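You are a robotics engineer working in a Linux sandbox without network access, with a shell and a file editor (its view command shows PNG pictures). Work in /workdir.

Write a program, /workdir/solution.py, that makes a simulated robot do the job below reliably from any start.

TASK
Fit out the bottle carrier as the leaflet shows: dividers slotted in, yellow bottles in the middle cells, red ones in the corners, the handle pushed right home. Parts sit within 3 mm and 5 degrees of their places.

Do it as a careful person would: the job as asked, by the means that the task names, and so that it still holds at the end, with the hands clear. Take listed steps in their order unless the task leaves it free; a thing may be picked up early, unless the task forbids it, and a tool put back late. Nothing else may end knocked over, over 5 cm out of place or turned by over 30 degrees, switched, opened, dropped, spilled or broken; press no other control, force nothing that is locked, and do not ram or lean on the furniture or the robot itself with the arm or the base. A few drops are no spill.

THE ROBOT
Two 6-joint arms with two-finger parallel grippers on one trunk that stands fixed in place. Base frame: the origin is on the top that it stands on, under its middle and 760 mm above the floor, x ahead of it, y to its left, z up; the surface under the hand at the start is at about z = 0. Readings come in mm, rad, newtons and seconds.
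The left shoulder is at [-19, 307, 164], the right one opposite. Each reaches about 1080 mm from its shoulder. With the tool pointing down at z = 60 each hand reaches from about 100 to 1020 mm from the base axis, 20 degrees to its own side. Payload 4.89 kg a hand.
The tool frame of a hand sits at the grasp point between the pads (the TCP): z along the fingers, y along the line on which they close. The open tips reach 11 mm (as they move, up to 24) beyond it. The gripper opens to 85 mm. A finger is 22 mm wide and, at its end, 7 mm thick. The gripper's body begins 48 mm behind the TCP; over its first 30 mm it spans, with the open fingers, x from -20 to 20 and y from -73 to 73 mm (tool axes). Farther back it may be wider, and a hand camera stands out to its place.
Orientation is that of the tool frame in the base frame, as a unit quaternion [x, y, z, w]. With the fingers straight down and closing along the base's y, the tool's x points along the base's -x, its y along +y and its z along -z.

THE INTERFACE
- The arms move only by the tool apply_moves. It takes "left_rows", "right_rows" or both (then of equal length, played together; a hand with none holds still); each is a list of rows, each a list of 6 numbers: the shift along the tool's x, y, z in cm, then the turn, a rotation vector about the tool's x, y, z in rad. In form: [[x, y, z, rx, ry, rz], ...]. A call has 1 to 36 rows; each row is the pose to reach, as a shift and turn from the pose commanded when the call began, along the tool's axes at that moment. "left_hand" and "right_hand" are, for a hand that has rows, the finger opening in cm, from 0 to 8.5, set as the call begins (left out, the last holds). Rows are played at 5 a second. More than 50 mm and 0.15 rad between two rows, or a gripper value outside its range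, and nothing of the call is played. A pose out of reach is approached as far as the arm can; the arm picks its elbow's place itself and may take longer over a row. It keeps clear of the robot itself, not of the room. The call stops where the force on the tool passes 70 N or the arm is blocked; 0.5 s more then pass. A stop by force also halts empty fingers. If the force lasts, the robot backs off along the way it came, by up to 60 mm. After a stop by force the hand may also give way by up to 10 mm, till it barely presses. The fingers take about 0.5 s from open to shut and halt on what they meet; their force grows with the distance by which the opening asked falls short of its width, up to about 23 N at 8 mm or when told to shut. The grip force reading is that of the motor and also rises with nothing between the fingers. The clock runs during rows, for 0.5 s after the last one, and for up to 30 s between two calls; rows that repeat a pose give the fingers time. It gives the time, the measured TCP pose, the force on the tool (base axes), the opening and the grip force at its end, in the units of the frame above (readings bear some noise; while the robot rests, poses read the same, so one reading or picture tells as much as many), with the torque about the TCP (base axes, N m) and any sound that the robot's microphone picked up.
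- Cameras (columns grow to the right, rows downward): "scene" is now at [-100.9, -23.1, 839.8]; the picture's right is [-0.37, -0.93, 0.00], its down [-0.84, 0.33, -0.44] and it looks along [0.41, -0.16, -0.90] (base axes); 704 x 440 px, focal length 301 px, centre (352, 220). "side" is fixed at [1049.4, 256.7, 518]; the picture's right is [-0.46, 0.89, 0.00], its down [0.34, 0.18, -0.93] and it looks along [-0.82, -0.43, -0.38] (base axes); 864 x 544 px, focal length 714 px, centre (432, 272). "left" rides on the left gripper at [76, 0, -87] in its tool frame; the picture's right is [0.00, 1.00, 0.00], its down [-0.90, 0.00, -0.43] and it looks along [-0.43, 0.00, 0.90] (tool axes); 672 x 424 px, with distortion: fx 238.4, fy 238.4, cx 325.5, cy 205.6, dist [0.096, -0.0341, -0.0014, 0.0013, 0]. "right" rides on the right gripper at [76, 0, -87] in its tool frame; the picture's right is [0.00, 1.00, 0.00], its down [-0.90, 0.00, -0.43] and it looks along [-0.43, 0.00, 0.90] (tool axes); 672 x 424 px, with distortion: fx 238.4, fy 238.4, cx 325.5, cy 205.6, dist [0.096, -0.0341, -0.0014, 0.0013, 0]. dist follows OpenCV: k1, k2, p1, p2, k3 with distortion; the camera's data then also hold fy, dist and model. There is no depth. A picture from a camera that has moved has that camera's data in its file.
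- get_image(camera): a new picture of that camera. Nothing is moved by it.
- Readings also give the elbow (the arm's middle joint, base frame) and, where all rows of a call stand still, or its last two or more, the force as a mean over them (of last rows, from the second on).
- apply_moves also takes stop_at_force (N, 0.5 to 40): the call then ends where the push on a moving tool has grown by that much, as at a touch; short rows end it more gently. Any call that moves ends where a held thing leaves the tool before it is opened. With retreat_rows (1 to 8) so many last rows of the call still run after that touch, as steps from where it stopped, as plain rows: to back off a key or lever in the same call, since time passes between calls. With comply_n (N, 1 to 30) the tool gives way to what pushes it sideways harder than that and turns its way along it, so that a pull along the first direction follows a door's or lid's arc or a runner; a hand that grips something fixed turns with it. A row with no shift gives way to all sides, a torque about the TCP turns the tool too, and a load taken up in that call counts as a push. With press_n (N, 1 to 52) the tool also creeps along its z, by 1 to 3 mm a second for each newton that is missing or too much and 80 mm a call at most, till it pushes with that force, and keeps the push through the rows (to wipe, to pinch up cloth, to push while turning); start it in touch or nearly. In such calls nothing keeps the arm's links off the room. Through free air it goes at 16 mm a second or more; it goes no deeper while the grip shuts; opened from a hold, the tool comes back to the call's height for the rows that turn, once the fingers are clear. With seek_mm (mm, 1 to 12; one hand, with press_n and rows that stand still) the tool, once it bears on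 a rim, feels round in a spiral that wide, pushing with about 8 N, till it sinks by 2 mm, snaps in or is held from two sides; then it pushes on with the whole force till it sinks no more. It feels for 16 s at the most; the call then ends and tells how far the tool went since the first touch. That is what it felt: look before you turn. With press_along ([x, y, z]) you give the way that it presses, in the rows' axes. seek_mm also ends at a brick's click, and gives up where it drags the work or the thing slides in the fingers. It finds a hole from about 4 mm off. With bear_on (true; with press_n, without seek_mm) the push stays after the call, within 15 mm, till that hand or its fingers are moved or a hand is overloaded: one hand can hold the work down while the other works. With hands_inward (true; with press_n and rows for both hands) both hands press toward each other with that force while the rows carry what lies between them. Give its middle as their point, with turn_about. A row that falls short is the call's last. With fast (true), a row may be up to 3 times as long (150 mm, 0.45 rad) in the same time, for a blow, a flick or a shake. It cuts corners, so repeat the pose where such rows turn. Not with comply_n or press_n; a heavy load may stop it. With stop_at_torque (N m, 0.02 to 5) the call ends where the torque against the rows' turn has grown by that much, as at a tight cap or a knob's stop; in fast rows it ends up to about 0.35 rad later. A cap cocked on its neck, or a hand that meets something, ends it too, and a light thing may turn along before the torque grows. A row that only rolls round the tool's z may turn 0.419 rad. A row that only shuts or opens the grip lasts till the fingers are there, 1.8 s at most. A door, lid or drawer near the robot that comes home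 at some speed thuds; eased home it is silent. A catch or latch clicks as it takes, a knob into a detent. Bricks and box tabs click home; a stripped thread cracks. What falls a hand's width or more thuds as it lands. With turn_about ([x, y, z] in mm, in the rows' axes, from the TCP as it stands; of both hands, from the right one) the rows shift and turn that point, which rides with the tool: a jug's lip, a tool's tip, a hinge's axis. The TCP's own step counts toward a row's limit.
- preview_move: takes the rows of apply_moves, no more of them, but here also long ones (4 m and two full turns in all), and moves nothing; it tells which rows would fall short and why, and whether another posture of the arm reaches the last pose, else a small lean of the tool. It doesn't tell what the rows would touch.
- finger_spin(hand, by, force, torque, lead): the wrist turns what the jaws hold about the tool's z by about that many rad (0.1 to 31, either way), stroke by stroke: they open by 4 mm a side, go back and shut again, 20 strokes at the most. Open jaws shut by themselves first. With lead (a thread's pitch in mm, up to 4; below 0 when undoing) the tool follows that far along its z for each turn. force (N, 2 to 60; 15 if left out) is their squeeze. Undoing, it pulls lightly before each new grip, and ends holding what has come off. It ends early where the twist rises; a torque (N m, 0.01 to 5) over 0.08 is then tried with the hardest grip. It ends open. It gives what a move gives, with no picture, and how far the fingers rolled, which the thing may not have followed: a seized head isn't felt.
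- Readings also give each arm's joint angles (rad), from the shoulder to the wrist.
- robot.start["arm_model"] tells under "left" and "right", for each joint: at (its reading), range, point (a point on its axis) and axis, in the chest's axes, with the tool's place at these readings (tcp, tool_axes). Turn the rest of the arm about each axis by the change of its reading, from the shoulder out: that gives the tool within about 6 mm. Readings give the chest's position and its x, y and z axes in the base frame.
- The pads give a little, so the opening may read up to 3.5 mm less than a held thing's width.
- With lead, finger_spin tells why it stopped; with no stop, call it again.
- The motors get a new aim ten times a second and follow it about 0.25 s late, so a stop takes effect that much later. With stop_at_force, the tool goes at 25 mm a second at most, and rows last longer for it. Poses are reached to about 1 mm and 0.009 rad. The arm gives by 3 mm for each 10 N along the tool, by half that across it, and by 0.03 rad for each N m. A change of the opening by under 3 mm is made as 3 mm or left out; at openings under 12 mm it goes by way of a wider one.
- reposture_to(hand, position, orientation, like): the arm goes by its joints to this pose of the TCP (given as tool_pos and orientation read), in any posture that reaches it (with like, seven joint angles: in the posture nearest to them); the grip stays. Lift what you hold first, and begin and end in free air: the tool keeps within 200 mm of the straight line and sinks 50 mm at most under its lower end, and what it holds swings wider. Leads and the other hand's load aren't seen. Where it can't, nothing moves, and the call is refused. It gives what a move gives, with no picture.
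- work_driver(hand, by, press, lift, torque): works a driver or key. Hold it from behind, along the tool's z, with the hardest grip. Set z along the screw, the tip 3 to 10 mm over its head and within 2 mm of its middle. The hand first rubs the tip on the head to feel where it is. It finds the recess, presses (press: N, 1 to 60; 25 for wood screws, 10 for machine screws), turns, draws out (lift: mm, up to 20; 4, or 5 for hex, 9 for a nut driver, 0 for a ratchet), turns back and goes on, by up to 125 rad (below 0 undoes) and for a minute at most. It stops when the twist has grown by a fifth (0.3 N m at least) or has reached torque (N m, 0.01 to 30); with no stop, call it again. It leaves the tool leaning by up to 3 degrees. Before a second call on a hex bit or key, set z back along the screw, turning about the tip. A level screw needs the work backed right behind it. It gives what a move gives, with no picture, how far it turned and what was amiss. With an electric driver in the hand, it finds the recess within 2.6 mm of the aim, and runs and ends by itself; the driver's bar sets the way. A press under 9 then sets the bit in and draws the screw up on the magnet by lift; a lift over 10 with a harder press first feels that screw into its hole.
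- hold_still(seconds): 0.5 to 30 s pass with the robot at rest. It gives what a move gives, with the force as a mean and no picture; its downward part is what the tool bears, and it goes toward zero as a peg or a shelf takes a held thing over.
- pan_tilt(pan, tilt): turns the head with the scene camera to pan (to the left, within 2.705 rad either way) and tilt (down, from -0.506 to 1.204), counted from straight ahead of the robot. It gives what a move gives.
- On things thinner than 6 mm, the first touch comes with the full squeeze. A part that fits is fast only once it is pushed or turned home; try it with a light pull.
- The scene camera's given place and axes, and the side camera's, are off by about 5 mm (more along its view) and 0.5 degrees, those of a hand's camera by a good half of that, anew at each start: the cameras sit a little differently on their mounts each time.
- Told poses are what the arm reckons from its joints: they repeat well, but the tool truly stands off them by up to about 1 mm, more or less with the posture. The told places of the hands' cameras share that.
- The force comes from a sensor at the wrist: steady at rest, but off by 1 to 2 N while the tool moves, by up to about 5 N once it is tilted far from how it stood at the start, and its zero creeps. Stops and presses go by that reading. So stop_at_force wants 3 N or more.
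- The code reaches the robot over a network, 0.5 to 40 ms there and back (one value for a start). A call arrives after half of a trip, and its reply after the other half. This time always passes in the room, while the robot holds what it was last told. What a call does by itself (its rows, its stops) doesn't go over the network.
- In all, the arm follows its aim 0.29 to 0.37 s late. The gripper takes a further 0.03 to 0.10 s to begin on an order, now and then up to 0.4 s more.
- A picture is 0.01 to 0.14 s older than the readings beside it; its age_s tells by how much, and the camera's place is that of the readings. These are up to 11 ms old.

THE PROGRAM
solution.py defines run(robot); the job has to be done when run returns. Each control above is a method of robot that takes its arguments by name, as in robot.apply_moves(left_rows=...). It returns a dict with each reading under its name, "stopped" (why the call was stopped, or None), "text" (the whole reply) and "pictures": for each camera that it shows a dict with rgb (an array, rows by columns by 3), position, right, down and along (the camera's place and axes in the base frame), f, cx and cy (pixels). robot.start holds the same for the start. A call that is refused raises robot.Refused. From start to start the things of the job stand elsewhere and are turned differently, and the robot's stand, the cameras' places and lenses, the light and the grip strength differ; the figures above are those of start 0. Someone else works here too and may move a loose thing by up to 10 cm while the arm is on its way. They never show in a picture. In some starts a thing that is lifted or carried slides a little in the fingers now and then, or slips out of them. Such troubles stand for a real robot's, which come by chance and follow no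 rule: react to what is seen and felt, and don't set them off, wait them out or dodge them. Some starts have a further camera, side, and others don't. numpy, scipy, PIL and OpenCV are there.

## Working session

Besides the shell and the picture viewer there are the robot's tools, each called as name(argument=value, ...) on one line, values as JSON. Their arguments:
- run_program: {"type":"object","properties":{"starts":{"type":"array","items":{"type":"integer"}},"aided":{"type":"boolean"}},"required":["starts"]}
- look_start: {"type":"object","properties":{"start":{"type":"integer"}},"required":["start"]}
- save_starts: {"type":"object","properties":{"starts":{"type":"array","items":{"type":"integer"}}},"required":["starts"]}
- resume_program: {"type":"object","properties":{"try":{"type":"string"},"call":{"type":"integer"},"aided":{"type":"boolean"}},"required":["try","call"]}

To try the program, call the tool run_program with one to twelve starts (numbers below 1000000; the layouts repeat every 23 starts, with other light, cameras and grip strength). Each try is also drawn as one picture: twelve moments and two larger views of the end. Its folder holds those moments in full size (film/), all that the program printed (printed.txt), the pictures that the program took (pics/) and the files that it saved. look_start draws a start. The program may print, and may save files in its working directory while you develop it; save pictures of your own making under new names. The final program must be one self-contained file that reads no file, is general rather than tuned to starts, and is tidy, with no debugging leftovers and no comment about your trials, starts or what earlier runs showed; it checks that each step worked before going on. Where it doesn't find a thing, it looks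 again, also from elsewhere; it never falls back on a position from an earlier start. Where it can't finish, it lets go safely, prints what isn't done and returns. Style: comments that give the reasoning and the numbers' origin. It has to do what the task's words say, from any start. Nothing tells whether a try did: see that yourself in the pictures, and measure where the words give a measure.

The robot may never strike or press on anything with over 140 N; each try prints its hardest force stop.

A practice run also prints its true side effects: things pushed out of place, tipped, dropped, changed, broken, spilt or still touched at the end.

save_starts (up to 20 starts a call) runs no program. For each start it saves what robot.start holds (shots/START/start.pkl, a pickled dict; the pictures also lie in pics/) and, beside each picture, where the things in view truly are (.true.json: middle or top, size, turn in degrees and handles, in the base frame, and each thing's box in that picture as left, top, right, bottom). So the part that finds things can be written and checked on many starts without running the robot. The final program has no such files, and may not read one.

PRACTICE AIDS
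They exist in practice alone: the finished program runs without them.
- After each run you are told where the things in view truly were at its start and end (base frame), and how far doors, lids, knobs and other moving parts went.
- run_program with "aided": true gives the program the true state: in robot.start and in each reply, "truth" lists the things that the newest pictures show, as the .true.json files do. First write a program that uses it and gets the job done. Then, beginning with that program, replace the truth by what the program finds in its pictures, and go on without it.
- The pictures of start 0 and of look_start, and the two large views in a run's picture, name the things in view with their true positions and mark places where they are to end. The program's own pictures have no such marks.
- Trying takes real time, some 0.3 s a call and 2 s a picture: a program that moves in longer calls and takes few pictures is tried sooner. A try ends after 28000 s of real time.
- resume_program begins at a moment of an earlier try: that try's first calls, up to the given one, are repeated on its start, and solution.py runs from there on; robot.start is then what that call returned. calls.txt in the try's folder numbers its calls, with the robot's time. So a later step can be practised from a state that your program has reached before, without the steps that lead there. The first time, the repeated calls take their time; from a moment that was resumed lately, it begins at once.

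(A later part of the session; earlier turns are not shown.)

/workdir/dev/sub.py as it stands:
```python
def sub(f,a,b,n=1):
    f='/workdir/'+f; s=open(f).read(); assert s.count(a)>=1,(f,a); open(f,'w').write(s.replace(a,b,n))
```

```bash
cd /workdir; ls; ls src dev runs; cat /tmp/e.py
```

```text
dev
pics
runs
shots
solution.py
src
start0
dev:
base0.py
build.py
dbg.py
exp1.py
exp2.py
exp3.py
fake.py
fakerun.py
geo.py
lib.py
m.png
m2.png
reach.py
resume.py
show.py
state.py
sub.py
survey.py
t_bot.py
t_cal.py
t_dims.py
t_find.py
t_hand.py
t_lie.py
t_mask.py
t_out.py
t_rod.py
t_strip.py
tail.py
truth.py
x_reach.py
x_short.py

runs:
002_start1
004_start9
005_start9
006_start12
007_start12
008_start12
009_start12
010_start12
011_start12
012_start12
013_start0
013_start2
013_start7
013_start8
014_start0
014_start2
014_start7
014_start8
015_start0
015_start15
015_start6
015_start8
016_start0
017_start0

src:
a_geometry.py
b_parts.py
c_arm.py
d_motion.py
e_vision.py
f_finding.py
g_scene.py
h_ways.py
i_job.py
from sub import sub
# --- parts
sub('b_parts.py','''OPAQUE = SOLIDS | {kind: [lathe([(0.94 * r, z) for r, z in shape]) for shape in shapes] for kind, shapes in TURNED.items()}
''','''OPAQUE = SOLIDS | {kind: [lathe([(0.94 * r, z) for r, z in shape]) for shape in shapes] for kind, shapes in TURNED.items()}
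OPAQUE["mast"] = SOLIDS["mast"][:1]     # only its foot, as the head's camera sits on its top
''')
# --- arm
sub('c_arm.py','''    def joints(self, T):
        """The six joint angles for this tool pose, or None where it is out of reach or near a joint's end."""''',
'''    def joints(self, T, spare=0.4):
        """The six joint angles for this tool pose, or None where it is out of reach or near a joint's end.

        spare scales the margins: plans ask for all of them, so that small corrections later stay within reach."""''')
sub('c_arm.py','if reach < self.wrist_out + 25:','if reach < self.wrist_out + 25 * spare:')
sub('c_arm.py','if abs(along @ out) > 0.93:         # within 20 degrees of the wrist\'s singular posture','if abs(along @ out) > 1 - 0.07 * spare:     # up to 20 degrees from the wrist\'s singular posture')
sub('c_arm.py','if abs(cosine) > 0.95:              # within 18 degrees of a straight or folded elbow','if abs(cosine) > 1 - 0.05 * spare:          # up to 18 degrees from a straight or folded elbow')
sub('c_arm.py','(q > self.range[:, 0] + 0.08) & (q < self.range[:, 1] - 0.08)','(q > self.range[:, 0] + 0.08 * spare) & (q < self.range[:, 1] - 0.08 * spare)')
sub('d_motion.py','qa, qb = arm.joints(A), arm.joints(B)','qa, qb = arm.joints(A), arm.joints(B, spare=0.7)')
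# --- ways
sub('h_ways.py','''BALANCED = -33.0                # with its tip here the handle rests level: its middle of mass, 135 mm back, is in the hole
''','''# With its tip here the handle's middle of mass, 135 mm back, is in the outer half of the first hole. If it tips
# at all, its tip goes up, away from the bottles' caps.
BALANCED = -31.0
''')
sub('h_ways.py','''    "fallen bottle": Hold([grip for z, lean in ((45, 30), (60, 30), (60, 38), (75, 25)) for grip in across_side(z, lean, 4)],
                          (0, 15, -15), 74, 54, 80),''','''    "fallen bottle": Hold([grip for z, lean in ((45, 30), (60, 30), (60, 38), (75, 25)) for grip in across_side(z, lean, 8)],
                          (0, 12, -12), 68, 54, 80),''')
sub('h_ways.py','''    "threaded handle": Hold([grip for lean in (0, 10, -10) for grip in across_side(48, lean, 12)], (0, 15, -15), 40, 15.5, 40),''',
'''    "threaded handle": Hold([grip for lean, back in ((0, 12), (10, 12), (-10, 12), (0, 17)) for grip in across_side(48, lean, back)],
                            (0, 15, -15), 32, 15.5, 32),''')
sub('h_ways.py','''        before = END_OUTER + 19
        ways = [[shift(0, 0, CLEAR + KNOB_RADIUS - HOLE_HEIGHT) @ threaded(before), *map(threaded, (before, END_INNER - 10, BALANCED))]]
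''','''        # It starts high over the carrier, since from before the hole the hand's camera sees neither hole nor carrier.
        before, high = END_OUTER + 15, CLEAR + KNOB_RADIUS
        ways = [[raised(threaded(-60), high + 30), raised(threaded(before), high), *map(threaded, (before, END_INNER - 10, BALANCED))]]
''')
sub('h_ways.py','low, inside = (113, 65) if kind == "bottle" else (93, 65)','low, inside = (113, 65) if kind == "bottle" else (93, 70)')
sub('h_ways.py','''def over(T, part=None):
    """The tool's pose straight above T at which it, or the part that it has taken there, clears everything."""
    lowest = T[2, 3] - 30 if part is None else place_balls(part.pose, PART_BALLS[part.kind]) @ (0, 0, 1, -1)
    return shift(0, 0, max(CLEAR - np.min(lowest), 0)) @ T
''','''def over(T, least=0):
    """The tool's pose straight above T, and at least so much, at which the finger tips clear everything."""
    return raised(T, max(T[2, 3] + least, CLEAR + 30))


def aloft(kind, T):
    """A part's pose straight above T at which it clears everything."""
    lowest = (place_balls(T, PART_BALLS[kind]) @ (0, 0, 1, -1)).min()
    return shift(0, 0, max(CLEAR - lowest, 0)) @ T
''')
sub('h_ways.py','''    poses = [between(A, B, share) for A, B in zip(path, path[1:]) for share in np.linspace(0, 1, int(gap(A, B)[0] / 30) + 2)]
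''','''    if any(body.arms[hand].joints(T, spare=1) is None for T in path):
        return -np.inf
    poses = [between(A, B, share) for A, B in zip(path, path[1:]) for share in np.linspace(0, 1, int(gap(A, B)[0] / 30) + 2)]
''')
sub('h_ways.py','ends = over(part.pose @ take, part), frame @ way[0] @ grip','ends = aloft(part.kind, part.pose) @ take, frame @ way[0] @ grip')
# --- scene
sub('g_scene.py','''PROOF = {"carrier": 0.5, "long": 0.5, "short": 0.5, "handle": 0.5, "bottle": 0.42}
''','''PROOF = {"carrier": 0.45, "long": 0.5, "short": 0.5, "handle": 0.45, "bottle": 0.42}
''')
sub('g_scene.py','''def seen(fit):
    return fit.count >= 25 and fit.support >= PROOF[fit.thing.kind]
''','''def in_view(fit):
    """Whether enough of a thing's outline is in the picture to judge it by: 100 mm of a part's, 400 mm of the carrier's."""
    return fit.count >= (100 if fit.thing.kind == "carrier" else 25)


def seen(fit):
    return in_view(fit) and fit.support >= PROOF[fit.thing.kind]


def likelier(known, other, margin):
    """Of two fits the first, which is nearer to what was known before, unless the other one is clearly better."""
    return other if other and other.support > known.support + margin else known
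''')
sub('g_scene.py','''        fit = refit([view], thing, self.things, 8)
        if not seen(fit) and fit.count >= 25:
''','''        fit = likelier(refit([view], thing, self.things, 1.5, search=False), refit([view], thing, self.things, 8), 0.06)
        # Shifted along its length, a thing still lays much of its outline on edges; so a narrow pass is doubted, too.
        if in_view(fit) and fit.support < PROOF[thing.kind] + 0.12:
''')
sub('g_scene.py','''            fits = [self.discover([view], name, base, others, near) for name, base in rests]
            fit = max([fit, *filter(None, fits)], key=lambda some: some.support + 0.15 * (some is fit))
''','''            for name, base in rests:
                fit = likelier(fit, self.discover([view], name, base, others, near), 0.12)
''')
```

```bash
cd /workdir; wc -l src/*; cat src/a_geometry* src/b_parts*
```

```text
  117 src/a_geometry.py
   71 src/b_parts.py
  153 src/c_arm.py
  195 src/d_motion.py
  304 src/e_vision.py
  120 src/f_finding.py
  164 src/g_scene.py
  111 src/h_ways.py
  345 src/i_job.py
 1580 total
from collections import namedtuple
from functools import cached_property, lru_cache, partial
from itertools import combinations_with_replacement, islice

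import cv2
import numpy as np
from scipy.spatial import ConvexHull
from scipy.spatial.distance import cdist
from scipy.spatial.transform import Rotation

# ------------------------------------------------------------------ poses
# A pose is a 4 x 4 matrix in mm; angles are in degrees unless they are rotation vectors.

X, Y, Z = np.eye(3)


def unit(v):
    v = np.asarray(v, float)
    return v / np.maximum(np.linalg.norm(v, axis=-1, keepdims=True), 1e-12)


def cross(a, b):
    return np.array([a[1] * b[2] - a[2] * b[1], a[2] * b[0] - a[0] * b[2], a[0] * b[1] - a[1] * b[0]])


def pose(position=(0, 0, 0), axes=np.eye(3)):
    T = np.eye(4)
    T[:3, :3], T[:3, 3] = axes, position
    return T


def shift(x=0.0, y=0.0, z=0.0):
    return pose((x, y, z))


def rotation(vector):
    return cv2.Rodrigues(np.array(vector, float))[0]


def rotation_vector(R):
    return Rotation.from_matrix(R[:3, :3]).as_rotvec()


def turn(axis, degrees):
    return pose(axes=rotation(unit(axis) * np.radians(degrees)))


def inverse(T):
    return pose(-T[:3, :3].T @ T[:3, 3], T[:3, :3].T)


def place(T, points):
    return np.asarray(points, float) @ T[:3, :3].T + T[:3, 3]


def heading(v):
    return np.degrees(np.arctan2(v[1], v[0]))


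def angle_between(a, b):
    return np.degrees(np.arccos(np.clip(unit(a) @ unit(b), -1, 1)))


def gap(A, B):
    """How far apart two poses are: (mm, degrees)."""
    return np.linalg.norm(A[:3, 3] - B[:3, 3]), np.degrees(np.linalg.norm(rotation_vector(A[:3, :3].T @ B[:3, :3])))


def hand_down(position, yaw=0.0, lean=0.0, roll=0.0):
    """Fingers down. At yaw 0 they close along y and the camera is on the -x side; lean > 0 lifts the camera."""
    return pose(position) @ turn(Z, yaw) @ turn(Y, 180 + lean) @ turn(X, roll)


# ------------------------------------------------------------------ shapes


class Solid:
    """A convex body, as its face planes (n . p + d <= 0 inside) and its corners."""

    def __init__(self, corners):
        hull = ConvexHull(corners)
        self.corners = np.asarray(corners, float)[hull.vertices]
        self.planes = np.unique(hull.equations.round(6) + 0.0, axis=0)
        # Planes that only touch its edges and corners make distances nearly exact there, too.
        normals = self.planes[:, :3]
        if len(normals) <= 10:
            sums = np.array([sum(some) for count in (2, 3) for some in combinations_with_replacement(normals, count)])
            normals = np.unique(unit(sums[np.linalg.norm(sums, axis=1) > 0.1]).round(6) + 0.0, axis=0)
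        self.bounds = np.c_[normals, -(normals @ self.corners.T).max(1)]
        self.middle = (self.corners.min(0) + self.corners.max(0)) / 2
        self.radius = np.linalg.norm(self.corners - self.middle, axis=1).max()

    def distance(self, points):
        """Never more than the true distance; below zero inside."""
        return (points @ self.bounds[:, :3].T + self.bounds[:, 3]).max(-1)

    def hides(self, eye, points, skin):
        """Which points lie behind this body, grown by skin, as seen from the eye."""
        rays = points - eye
        start = self.planes[:, :3] @ eye + self.planes[:, 3] - skin
        rate = rays @ self.planes[:, :3].T
        rate[np.abs(rate) < 1e-9] = 1e-9
        crossing = -start / rate
        enter = np.where(rate < 0, crossing, 0).max(1)
        leave = np.where(rate > 0, crossing, 1).min(1)
        return np.maximum(enter, 0) < np.minimum(leave, 1)


def box(xs, ys, zs):
    return Solid([(x, y, z) for x in xs for y in ys for z in zs])


def lathe(profile, sides=12):
    """A convex body of revolution about z from (radius, z) pairs; its flats touch the true surface."""
    a = np.arange(sides) * 2 * np.pi / sides
    return Solid([(r / np.cos(np.pi / sides) * c, r / np.cos(np.pi / sides) * s, z)
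                  for r, z in profile for c, s in zip(np.cos(a), np.sin(a))])
# ------------------------------------------------------------------ the parts
# All sizes were measured on the parts themselves. Each part's origin is the middle of its foot, its x runs
# along its length. The handle's origin is its tip, and its z runs towards the knob.

FLOOR = 8.0             # top of the carrier's bottom
WALL_TOP = 82.0
END_INNER, END_OUTER, END_TOP = 96.0, 106.0, 220.0
HALF_INNER, HALF_OUTER = 63.0, 71.0
END_SHAPE = [(71, 0), (71, 82), (22, 179.5), (22, 212), (14, 220)]  # an end board's half width over its height
HOLE_HEIGHT = 199.0
CELL = 66.0             # 60 mm cell + 6 mm divider
SHEET, CHAMFER = 6.0, 2.0
SLOT_WIDTH, SLOT_DEPTH = 7.0, 38.0
SHEET_SIZE = {"long": (191.0, 75.0), "short": (125.0, 92.0)}
SLOTS = {"long": (-CELL / 2, CELL / 2), "short": (0.0,)}
BOTTLE_RADIUS, BOTTLE_HEIGHT, CAP_RADIUS, CAP_FOOT, LIQUID_TOP = 28.0, 165.0, 15.4, 150.0, 108.0
ROD_RADIUS, ROD_LENGTH, KNOB_RADIUS, HANDLE_LENGTH = 8.0, 223.0, 13.0, 242.0
BOARD_TOP = 14.0        # the two boards on which the parts are laid out
CRADLE = 31.0           # height of the handle's axis on its board

# Turned shapes as (radius, z) from bottom to top. Above its filling the bottle's glass hardly shows.
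FILLING = [(25, 0), (BOTTLE_RADIUS, 3), (BOTTLE_RADIUS, 86), (24, 97), (19.4, LIQUID_TOP)]
CAP = [(CAP_RADIUS, CAP_FOOT), (CAP_RADIUS, BOTTLE_HEIGHT)]
ROD = [(ROD_RADIUS - 3, 0), (ROD_RADIUS, 3), (ROD_RADIUS, ROD_LENGTH)]
KNOB = [(KNOB_RADIUS, ROD_LENGTH), (KNOB_RADIUS, HANDLE_LENGTH - 3), (KNOB_RADIUS - 3, HANDLE_LENGTH)]
TURNED = {"bottle": (FILLING, CAP), "handle": (ROD, KNOB)}


def carrier_solids():
    solids = [box((-END_INNER, END_INNER), (-HALF_INNER, HALF_INNER), (0, FLOOR))]
    for s in (-1, 1):
        xs = (s * END_INNER, s * END_OUTER)
        solids.append(box((-END_INNER, END_INNER), (s * HALF_INNER, s * HALF_OUTER), (0, WALL_TOP)))
        solids.append(Solid([(x, t * y, z) for x in xs for t in (-1, 1) for y, z in END_SHAPE[:3]]))
        solids.append(Solid([(x, t * y, z) for x in xs for t in (-1, 1) for y, z in END_SHAPE[2:]]))
    return solids


def leaves(kind):
    """A divider's stretches between its slots, each as the (x, z) of its eight corners, anticlockwise from the foot."""
    length, height = SHEET_SIZE[kind]
    cuts = [-length / 2, *(slot + s * SLOT_WIDTH / 2 for slot in SLOTS[kind] for s in (-1, 1)), length / 2]
    return [[(a + CHAMFER, 0), (b - CHAMFER, 0), (b, CHAMFER), (b, height - CHAMFER), (b - CHAMFER, height),
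             (a + CHAMFER, height), (a, height - CHAMFER), (a, CHAMFER)] for a, b in zip(cuts[::2], cuts[1::2])]


def sheet_solids(kind):
    height = SHEET_SIZE[kind][1]
    web = (0, height - SLOT_DEPTH) if kind == "long" else (SLOT_DEPTH, height - CHAMFER)
    return [*(Solid([(x, s * SHEET / 2, z) for x, z in leaf for s in (-1, 1)]) for leaf in leaves(kind)),
            box((SLOTS[kind][0] - SLOT_WIDTH, SLOTS[kind][-1] + SLOT_WIDTH), (-SHEET / 2, SHEET / 2), web)]


SOLIDS = {
    "carrier": carrier_solids(),
    "long": sheet_solids("long"),
    "short": sheet_solids("short"),
    "bottle": [lathe([(28, 0), (28, 90), (24, 108), (14, 136)]), lathe([(16, 136), (16, BOTTLE_HEIGHT)])],
    "handle": [lathe(ROD), lathe(KNOB)],
    "mast": [box((-130, 80), (-60, 60), (0, 115)),
             Solid([(x + dx, dy, z) for x, z in ((0, 100), (-110, 900)) for dx in (-25, 25) for dy in (-25, 25)])],
}
# What blocks the view: the same bodies, but of turned parts only a core that leaves their own outline free.
OPAQUE = SOLIDS | {kind: [lathe([(0.94 * r, z) for r, z in shape]) for shape in shapes] for kind, shapes in TURNED.items()}


class Thing:
    """Something that has been located."""

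    def __init__(self, kind, where, colour=None):
        self.kind, self.pose, self.colour = kind, where, colour
```

```bash
cd /workdir; sed -i "s#sub('#sub('src/#" /tmp/e.py; cd dev; PYTHONPATH=. python /tmp/e.py; cd ..; cat src/c_arm* src/d_motion*
```

```text
# ------------------------------------------------------------------ the arms

HANDS = ("left", "right")
SIDE = {"left": 1, "right": -1}
OTHER = {"left": "right", "right": "left"}


def beads(a, b, radius, spacing):
    """Balls (x, y, z, radius) in a row from a to b."""
    n = max(2, int(np.ceil(np.linalg.norm(np.subtract(b, a)) / spacing)) + 1)
    return np.c_[np.linspace(a, b, n), np.full(n, radius)]


def place_balls(T, balls):
    return np.c_[place(T, balls[:, :3]), balls[:, 3]]


def tip_reach(opening):
    """How far the finger tips reach beyond the TCP: 24 mm shut, 11 mm open."""
    return 24 - 13 * (opening / 85) ** 2.5


def finger_balls(opening):
    """The two finger tips: 22 mm wide, 7 mm thick at the end and 14 mm thick from 6 mm further up."""
    tip, w = tip_reach(opening), opening / 2
    rows = [beads((x, s * (w + 3.5), tip - 3), (x, s * (w + 3.5), tip - 35), 3.5, 6) for s in (-1, 1) for x in (-7.5, 0, 7.5)]
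    rows += [beads((0, s * (w + 8), tip - 12), (0, s * (w + 8), tip - 40), 7, 7) for s in (-1, 1)]
    return np.vstack(rows)


def hand_balls(opening):
    """The gripper behind its finger tips, with the camera on +x and the plug housing on -x."""
    tip, w = tip_reach(opening), opening / 2
    knuckle = np.array([0, 57 + 9 * (opening / 85) ** 0.7, -66 - 22 * opening / 85])
    rows = []
    for s in (-1, 1):
        mirror = np.array([1, s, 1])
        for x in (-7, 7):
            rows.append(beads(mirror * (x, w + 8, tip - 46), mirror * (x, w + 24, tip - 51), 8, 8))
            rows.append(beads(mirror * (1.5 * x, w + 9, tip - 52), mirror * (1.5 * x, 14, -76), 10, 10))
            rows.append(beads(mirror * (x, w + 26, tip - 52), mirror * knuckle + (x, 0, 0), 8, 9))
            rows.append(beads(mirror * (1.8 * x, 4, -62), mirror * (1.8 * x, 14, -62), 9, 10))
        rows.append(beads(mirror * knuckle, mirror * (0, 30, -90), 10, 10))
        rows.append(beads(mirror * (0, 8, -68), mirror * (0, 26, -92), 19, 12))
        rows.append(beads((-46, 6 * s, -95), (-46, 6 * s, -115), 14, 10))
        rows.append(beads((76, 5 * s, -100), (87, 5 * s, -104), 17, 10))
        rows.append(beads((20, 20 * s, -118), (-20, 20 * s, -118), 15, 13))
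    rows += [beads((35, 0, -124), (72, 0, -108), 9, 10), beads((0, 0, -135), (0, 0, -200), 39, 16)]
    return np.vstack(rows)


@lru_cache(maxsize=None)
def gripper_balls(opening):
    return np.vstack([finger_balls(opening), hand_balls(opening)])


def sheet_balls(size):
    return np.vstack([beads((3 - size[0] / 2, 0, z), (size[0] / 2 - 3, 0, z), 3, 9) for z in np.linspace(3, size[1] - 3, 4)])


PART_BALLS = {
    "long": sheet_balls(SHEET_SIZE["long"]),
    "short": sheet_balls(SHEET_SIZE["short"]),
    "bottle": np.vstack([beads((0, 0, 28), (0, 0, 88), 28, 12), beads((0, 0, 120), (0, 0, 150), 16, 10),
                         [(21 * np.cos(a), 21 * np.sin(a), 7, 7) for a in np.arange(12) * np.pi / 6]]),
    "handle": np.vstack([beads((0, 0, 8), (0, 0, ROD_LENGTH), ROD_RADIUS, 10), [(0, 0, 231, KNOB_RADIUS)]]),
}


class Arm:
    """Kinematics of one arm in its usual posture (elbow up, wrist ahead), sized from robot.start["arm_model"]."""

    def __init__(self, hand, model, chest):
        self.side = SIDE[hand]
        points, axes = np.array(model["point"]), np.array(model["axis"])
        self.base = points[0] + chest
        self.range = np.delete(np.array(model["range"]), 2, axis=0)
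        across = unit(axes[1])
        self.upper = np.linalg.norm(np.cross(points[3] - points[1], across))
        self.fore = np.linalg.norm(np.cross(points[4] - points[3], across))
        self.shoulder_out, self.fore_out, self.wrist_out = (abs((points[k] - points[0]) @ across) for k in (1, 4, 5))
        self.wrist = abs((points[6] - points[5]) @ axes[5])
        self.hand = abs((np.array(model["tcp"]) - points[5]) @ axes[6])

    def frame(self, pan):
        """The arm's forward direction and the direction in which its shoulder stands out."""
        h = -self.side * pan
        return np.array([np.cos(h), np.sin(h), 0]), self.side * np.array([np.sin(h), -np.cos(h), 0])

    def joints(self, T, spare=0.4):
        """The six joint angles for this tool pose, or None where it is out of reach or near a joint's end.

        spare scales the margins: plans ask for all of them, so that small corrections later stay within reach."""
        along = T[:3, 2]
        centre = T[:3, 3] - self.hand * along - self.base
        reach = np.hypot(*centre[:2])
        if reach < self.wrist_out + 25 * spare:
            return None
        pan = -self.side * np.arctan2(centre[1], centre[0]) - np.arcsin(self.wrist_out / reach)
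        ahead, out = self.frame(pan)
        if abs(along @ out) > 1 - 0.07 * spare:     # up to 20 degrees from the wrist's singular posture
            return None
        link = unit(-self.side * cross(along, out))
        forward, up = (centre - self.wrist * link) @ ahead, centre[2] - self.wrist * link[2]
        cosine = (forward ** 2 + up ** 2 - self.upper ** 2 - self.fore ** 2) / (2 * self.upper * self.fore)
        if abs(cosine) > 1 - 0.05 * spare:          # up to 18 degrees from a straight or folded elbow
            return None
        elbow = np.arccos(cosine)
        lift = np.arctan2(forward, up) - np.arctan2(self.fore * np.sin(elbow), self.upper + self.fore * cosine)
        pitch = lift + elbow - np.arctan2(link @ ahead, link[2]) + np.pi / 2
        roll = -self.side * np.arctan2(T[:3, 1] @ link, -T[:3, 0] @ link)
        q = np.array([pan, lift, elbow, pitch, np.arccos(along @ out), roll])
        return q if np.all((q > self.range[:, 0] + 0.08 * spare) & (q < self.range[:, 1] - 0.08 * spare)) else None

    def skeleton(self, q):
        """The direction in which the shoulder stands out, the elbow, the forearm's end and the wrist link's direction."""
        ahead, out = self.frame(q[0])
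        elbow = self.base + self.upper * (np.sin(q[1]) * ahead + np.cos(q[1]) * Z)
        end = elbow + self.fore * (np.sin(q[1] + q[2]) * ahead + np.cos(q[1] + q[2]) * Z)
        slope = q[1] + q[2] - q[3] + np.pi / 2
        return out, elbow, end, np.sin(slope) * ahead + np.cos(slope) * Z

    def tool(self, q):
        out, _, end, link = self.skeleton(q)
        along = np.cos(q[4]) * out - self.side * np.sin(q[4]) * cross(out, link)
        y = -self.side * np.sin(q[5]) * link - np.cos(q[5]) * cross(along, link)
        return pose(end + self.wrist_out * out + self.wrist * link + self.hand * along, np.array([cross(y, along), y, along]).T)

    def links(self, q):
        """Balls that cover the arm (radii of a UR5e's housings): foot to elbow, and forearm to wrist."""
        out, elbow, end, link = self.skeleton(q)
        wrist = end + self.wrist_out * out
        inner = [beads(self.base * (1, 1, 0) + 60 * Z, self.base + 15 * Z, 64, 40),
                 beads(self.base, self.base + (self.shoulder_out + 20) * out, 62, 25),
                 beads(self.base + self.shoulder_out * out, elbow + self.shoulder_out * out, 52, 40),
                 beads(elbow + 15 * out, elbow + (self.shoulder_out + 10) * out, 60, 40)]
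        outer = [beads(elbow + self.fore_out * out, end + self.fore_out * out, 42, 35),
                 beads(end - 15 * out, wrist, 43, 30), beads(wrist - 15 * link, wrist + self.wrist * link, 43, 30)]
        return np.vstack(inner), np.vstack(outer)


def clearance(balls, things, beyond=60.0):
    """The least distance from the balls to the things; beyond where all are farther."""
    least = beyond
    for thing in things:
        local = (balls[:, :3] - thing.pose[:3, 3]) @ thing.pose[:3, :3]
        for solid in SOLIDS[thing.kind]:
            near = np.linalg.norm(local - solid.middle, axis=1) - balls[:, 3] - solid.radius < least
            if near.any():
                least = min(least, (solid.distance(local[near]) - balls[near, 3]).min())
    return least


def ball_gap(a, b):
    return (cdist(a[:, :3], b[:, :3]) - a[:, None, 3] - b[None, :, 3]).min()
# ------------------------------------------------------------------ moving

# A parked hand is high up and points ahead, which keeps its whole arm out of the other one's way.
PARK = {hand: hand_down((400, 286 * SIDE[hand], 730), 0, -60) for hand in HANDS}
ARM_GAP = 55.0          # the controller halts when the model's balls of the two arms are 36 mm apart
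SELF_GAP = 25.0


class Stuck(Exception):
    """The job cannot go on from here."""


def raised(T, z):
    return pose((T[0, 3], T[1, 3], z), T[:3, :3])


def between(A, B, share):
    turned = rotation(share * rotation_vector(A[:3, :3].T @ B[:3, :3]))
    return pose(A[:3, 3] + share * (B[:3, 3] - A[:3, 3]), A[:3, :3] @ turned)


def distinct(poses):
    return [poses[0], *(B for A, B in zip(poses, poses[1:]) if max(gap(A, B)) > 0.01)]


def level_swing(arm, A, B):
    """A way from A to B (a function of the share covered) that turns only about the vertical, so that a load stays
    upright. It curves round the arm's foot, and turns whichever way the wrist's range allows. None if neither does."""
    a, b = (complex(*(T[:3, 3] - arm.base)[:2]) for T in (A, B))
    least = (heading(B[:3, 1]) - heading(A[:3, 1]) + 180) % 360 - 180
    for yaw in (least, least - np.copysign(360, least)):
        def at(share):
            out = a * (b / a) ** share
            axes = (turn(Z, share * yaw) @ between(A, turn(Z, -yaw) @ B, share))[:3, :3]
            return pose((arm.base[0] + out.real, arm.base[1] + out.imag, A[2, 3] + share * (B[2, 3] - A[2, 3])), axes)

        joints = [arm.joints(at(share)) for share in np.linspace(0, 1, 25)]
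        if all(q is not None for q in joints) and np.abs(np.diff(joints, axis=0)).max() < 1:
            return at
    return None


def glide(arm, A, B, step=45.0, twist=7.5, loaded=False):
    """Poses from A to B, at most step mm and twist degrees apart, that start and end gently. None if out of reach.

    A short way is straight. A long one with an empty hand is even in the joints, which keeps it within their ranges."""
    qa, qb = arm.joints(A), arm.joints(B, spare=0.7)
    if qa is None or qb is None:
        return None
    if gap(A, B)[1] < 35 and np.linalg.norm((B - A)[:2, 3]) < 180 and abs(qb[5] - qa[5]) < 2:
        at, shares = partial(between, A, B), np.linspace(0, 1, 2)
    else:
        at, shares = level_swing(arm, A, B) if loaded else lambda share: arm.tool(qa + share * (qb - qa)), np.linspace(0, 1, 25)
    if at is None:
        return None
    coarse = [at(share) for share in shares]
    effort = np.cumsum([0] + [np.max(np.divide(gap(P, Q), (step, twist))) + 1e-6 for P, Q in zip(coarse, coarse[1:])])
    count = int(np.ceil(effort[-1])) + 2
    speed = np.minimum(3, np.minimum(np.arange(count) + 1, count - np.arange(count)))
    return [at(share) for share in np.interp(np.cumsum(speed) / speed.sum() * effort[-1], effort, shares)]


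class Body:
    """The two arms. Long moves are checked against the things that are known before they are played."""

    def __init__(self, robot):
        self.robot, self.now = robot, robot.start
        self.arms = {hand: Arm(hand, self.now["arm_model"][hand], np.array(self.now["chest position"])) for hand in HANDS}
        self.aim = {hand: self.tool(hand) for hand in HANDS}    # the commanded pose, from which rows count
        self.things = []                                        # all that has been located
        self.load = {hand: None for hand in HANDS}              # (thing, the tool's pose in the thing's frame)
        self.parked = {hand: np.vstack([*arm.links(arm.joints(PARK[hand])), place_balls(PARK[hand], gripper_balls(85))])
                       for hand, arm in self.arms.items()}

    def tool(self, hand):
        return pose(self.now[hand + "_tool_pos"], Rotation.from_quat(self.now[hand + "_orientation"]).as_matrix())

    def width(self, hand):
        return self.now[hand + "_width"]

    def joints(self, hand):
        return np.delete(self.now[hand + "_joint angles"], 2)   # the third entry is a dummy

    def balls(self, hand):
        """The whole arm as it stands."""
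        return np.vstack([*self.arms[hand].links(self.joints(hand)), place_balls(self.tool(hand), gripper_balls(self.width(hand)))])

    def room(self, hand, poses, opening, load=None, but=(), floor=-np.inf, other=None):
        """The least clearance of the arm, its hand and its load over these tool poses; gives up below floor.

        The other arm counts as parked, unless its balls are given."""
        things = [thing for thing in self.things if thing not in but and not (load and thing is load[0])]
        other = self.parked[OTHER[hand]] if other is None else other
        own = gripper_balls(opening)
        if load:
            own = np.vstack([own, place_balls(inverse(load[1]), PART_BALLS[load[0].kind])])
        least = 40.0
        for T in poses:
            q = self.arms[hand].joints(T)
            if q is None:
                return -np.inf
            inner, outer = self.arms[hand].links(q)
            front = np.vstack([outer, place_balls(T, own)])
            least = min(clearance(np.vstack([inner, front]), things, least), (front[:, 2] - front[:, 3]).min() + 2,
                        ball_gap(inner, front[len(outer):]) - SELF_GAP, ball_gap(other, np.vstack([inner, front])) - ARM_GAP)
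            if least < floor:
                break
        return least

    def play(self, hand, poses, opening=None, touch=None):
        """One call. Returns None if the hand got there, else "touched", "lost" or "short"."""
        back = inverse(self.aim[hand])
        call = {hand + "_rows": [[*map(float, (back @ T)[:3, 3] / 10), *map(float, rotation_vector(back @ T))] for T in poses]}
        if opening is not None:
            call[hand + "_hand"] = float(opening) / 10
        if touch:
            call["stop_at_force"] = touch
        self.now = self.robot.apply_moves(**call)
        stopped, off = self.now["stopped"], gap(self.tool(hand), poses[-1])
        if stopped or off[0] > 8 or off[1] > 3:
            self.aim[hand] = self.tool(hand)
            return "short" if not stopped else "lost" if "left the tool" in stopped else "touched"
        # Rows count from the controller's own aim, which is not told; leaning on the reading keeps ours from drifting.
        self.aim[hand] = between(poses[-1], self.tool(hand), 0.3)
        return None

    def follow(self, hand, legs, opening=None, touch=None):
        """Play lists of poses, as many to a call as fit. The last row is repeated, as the arm lags by a third of a second."""
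        calls = [[]]
        for leg in legs:
            for piece in np.array_split(np.array(leg), len(leg) // 36 + 1):
                if len(calls[-1]) + len(piece) > 35:
                    calls.append([])
                calls[-1] += list(piece)
        for poses in calls:
            trouble = self.play(hand, poses + poses[-1:], opening, touch)
            if trouble:
                return trouble
        return None

    def legs(self, hand, start, goals, load, step=45.0, twist=7.5):
        legs = [glide(self.arms[hand], A, B, step, twist, bool(load)) for A, B in zip([start, *goals], goals)]
        return None if any(leg is None for leg in legs) else legs

    def go(self, hand, *goals, step=45.0, twist=7.5, opening=None, touch=None):
        """Straight from pose to pose, unchecked: for short moves whose room was checked when they were chosen."""
        legs = self.legs(hand, self.aim[hand], goals, self.load[hand], step, twist)
        return "short" if legs is None else self.follow(hand, legs, opening, touch)

    def grip(self, hand, opening):
        """Four rows and the half second after them cover the fingers' travel and their latest start."""
        return self.play(hand, [self.aim[hand]] * 4, opening)

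    def route(self, hand, start, goal, opening, load, other):
        """Legs of the first way to the goal that keeps 20 mm clear (or as much as its ends do), else of the clearest."""
        wanted = min(20.0, self.room(hand, [start, goal], opening, load, other=other) - 1)
        ways = [[goal]]
        for z in (max(start[2, 3], goal[2, 3]), 300, 350, 410, 480, 560):
            up, over = raised(start, max(z, start[2, 3])), raised(goal, max(z, goal[2, 3]))
            ways.append([up, over, goal])
            # Near its own foot an arm has little room, so a way may bend outwards.
            outside = (420, (start[1, 3] + goal[1, 3]) / 2, max(up[2, 3], over[2, 3]))
            ways += [[up, pose(outside, T[:3, :3]), over, goal] for T in ((up, over) if load else (hand_down(outside),))]
        best, most = None, min(5.0, wanted - 2)
        for way in ways:
            legs = self.legs(hand, start, distinct([start, *way])[1:] or [goal], load)
            room = -np.inf if legs is None else self.room(hand, sum(legs, []), opening, load, floor=most, other=other)
            if room > most:
                best, most = legs, room
                if room >= wanted:
                    break
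        return best

    def travel(self, hand, goal, opening=None):
        """Go to the goal round everything that is known, after sending the other arm away. Returns as play does."""
        if goal is not PARK[hand]:
            self.park(OTHER[hand])
        legs = self.route(hand, self.aim[hand], goal, max(self.width(hand), opening or 0), self.load[hand], self.balls(OTHER[hand]))
        return "short" if legs is None else self.follow(hand, legs, opening)

    def park(self, hand):
        if gap(self.tool(hand), PARK[hand])[0] < 20:
            return
        usual = self.arms[hand].joints(self.tool(hand))
        if usual is None or np.abs(usual - self.joints(hand)).max() > 0.2:
            self.reposture(hand, PARK[hand])
        elif self.travel(hand, PARK[hand]):
            raise Stuck(f"the {hand} arm could not get out of the way")

    def reposture(self, hand, goal):
        """From an unusual posture, by the joints, into the usual one."""
        self.now = self.robot.reposture_to(hand=hand, position=goal[:3, 3].tolist(),
                                           orientation=Rotation.from_matrix(goal[:3, :3]).as_quat().tolist(),
                                           like=np.insert(self.arms[hand].joints(goal), 2, 0).tolist())
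        self.aim[hand] = self.tool(hand)
```

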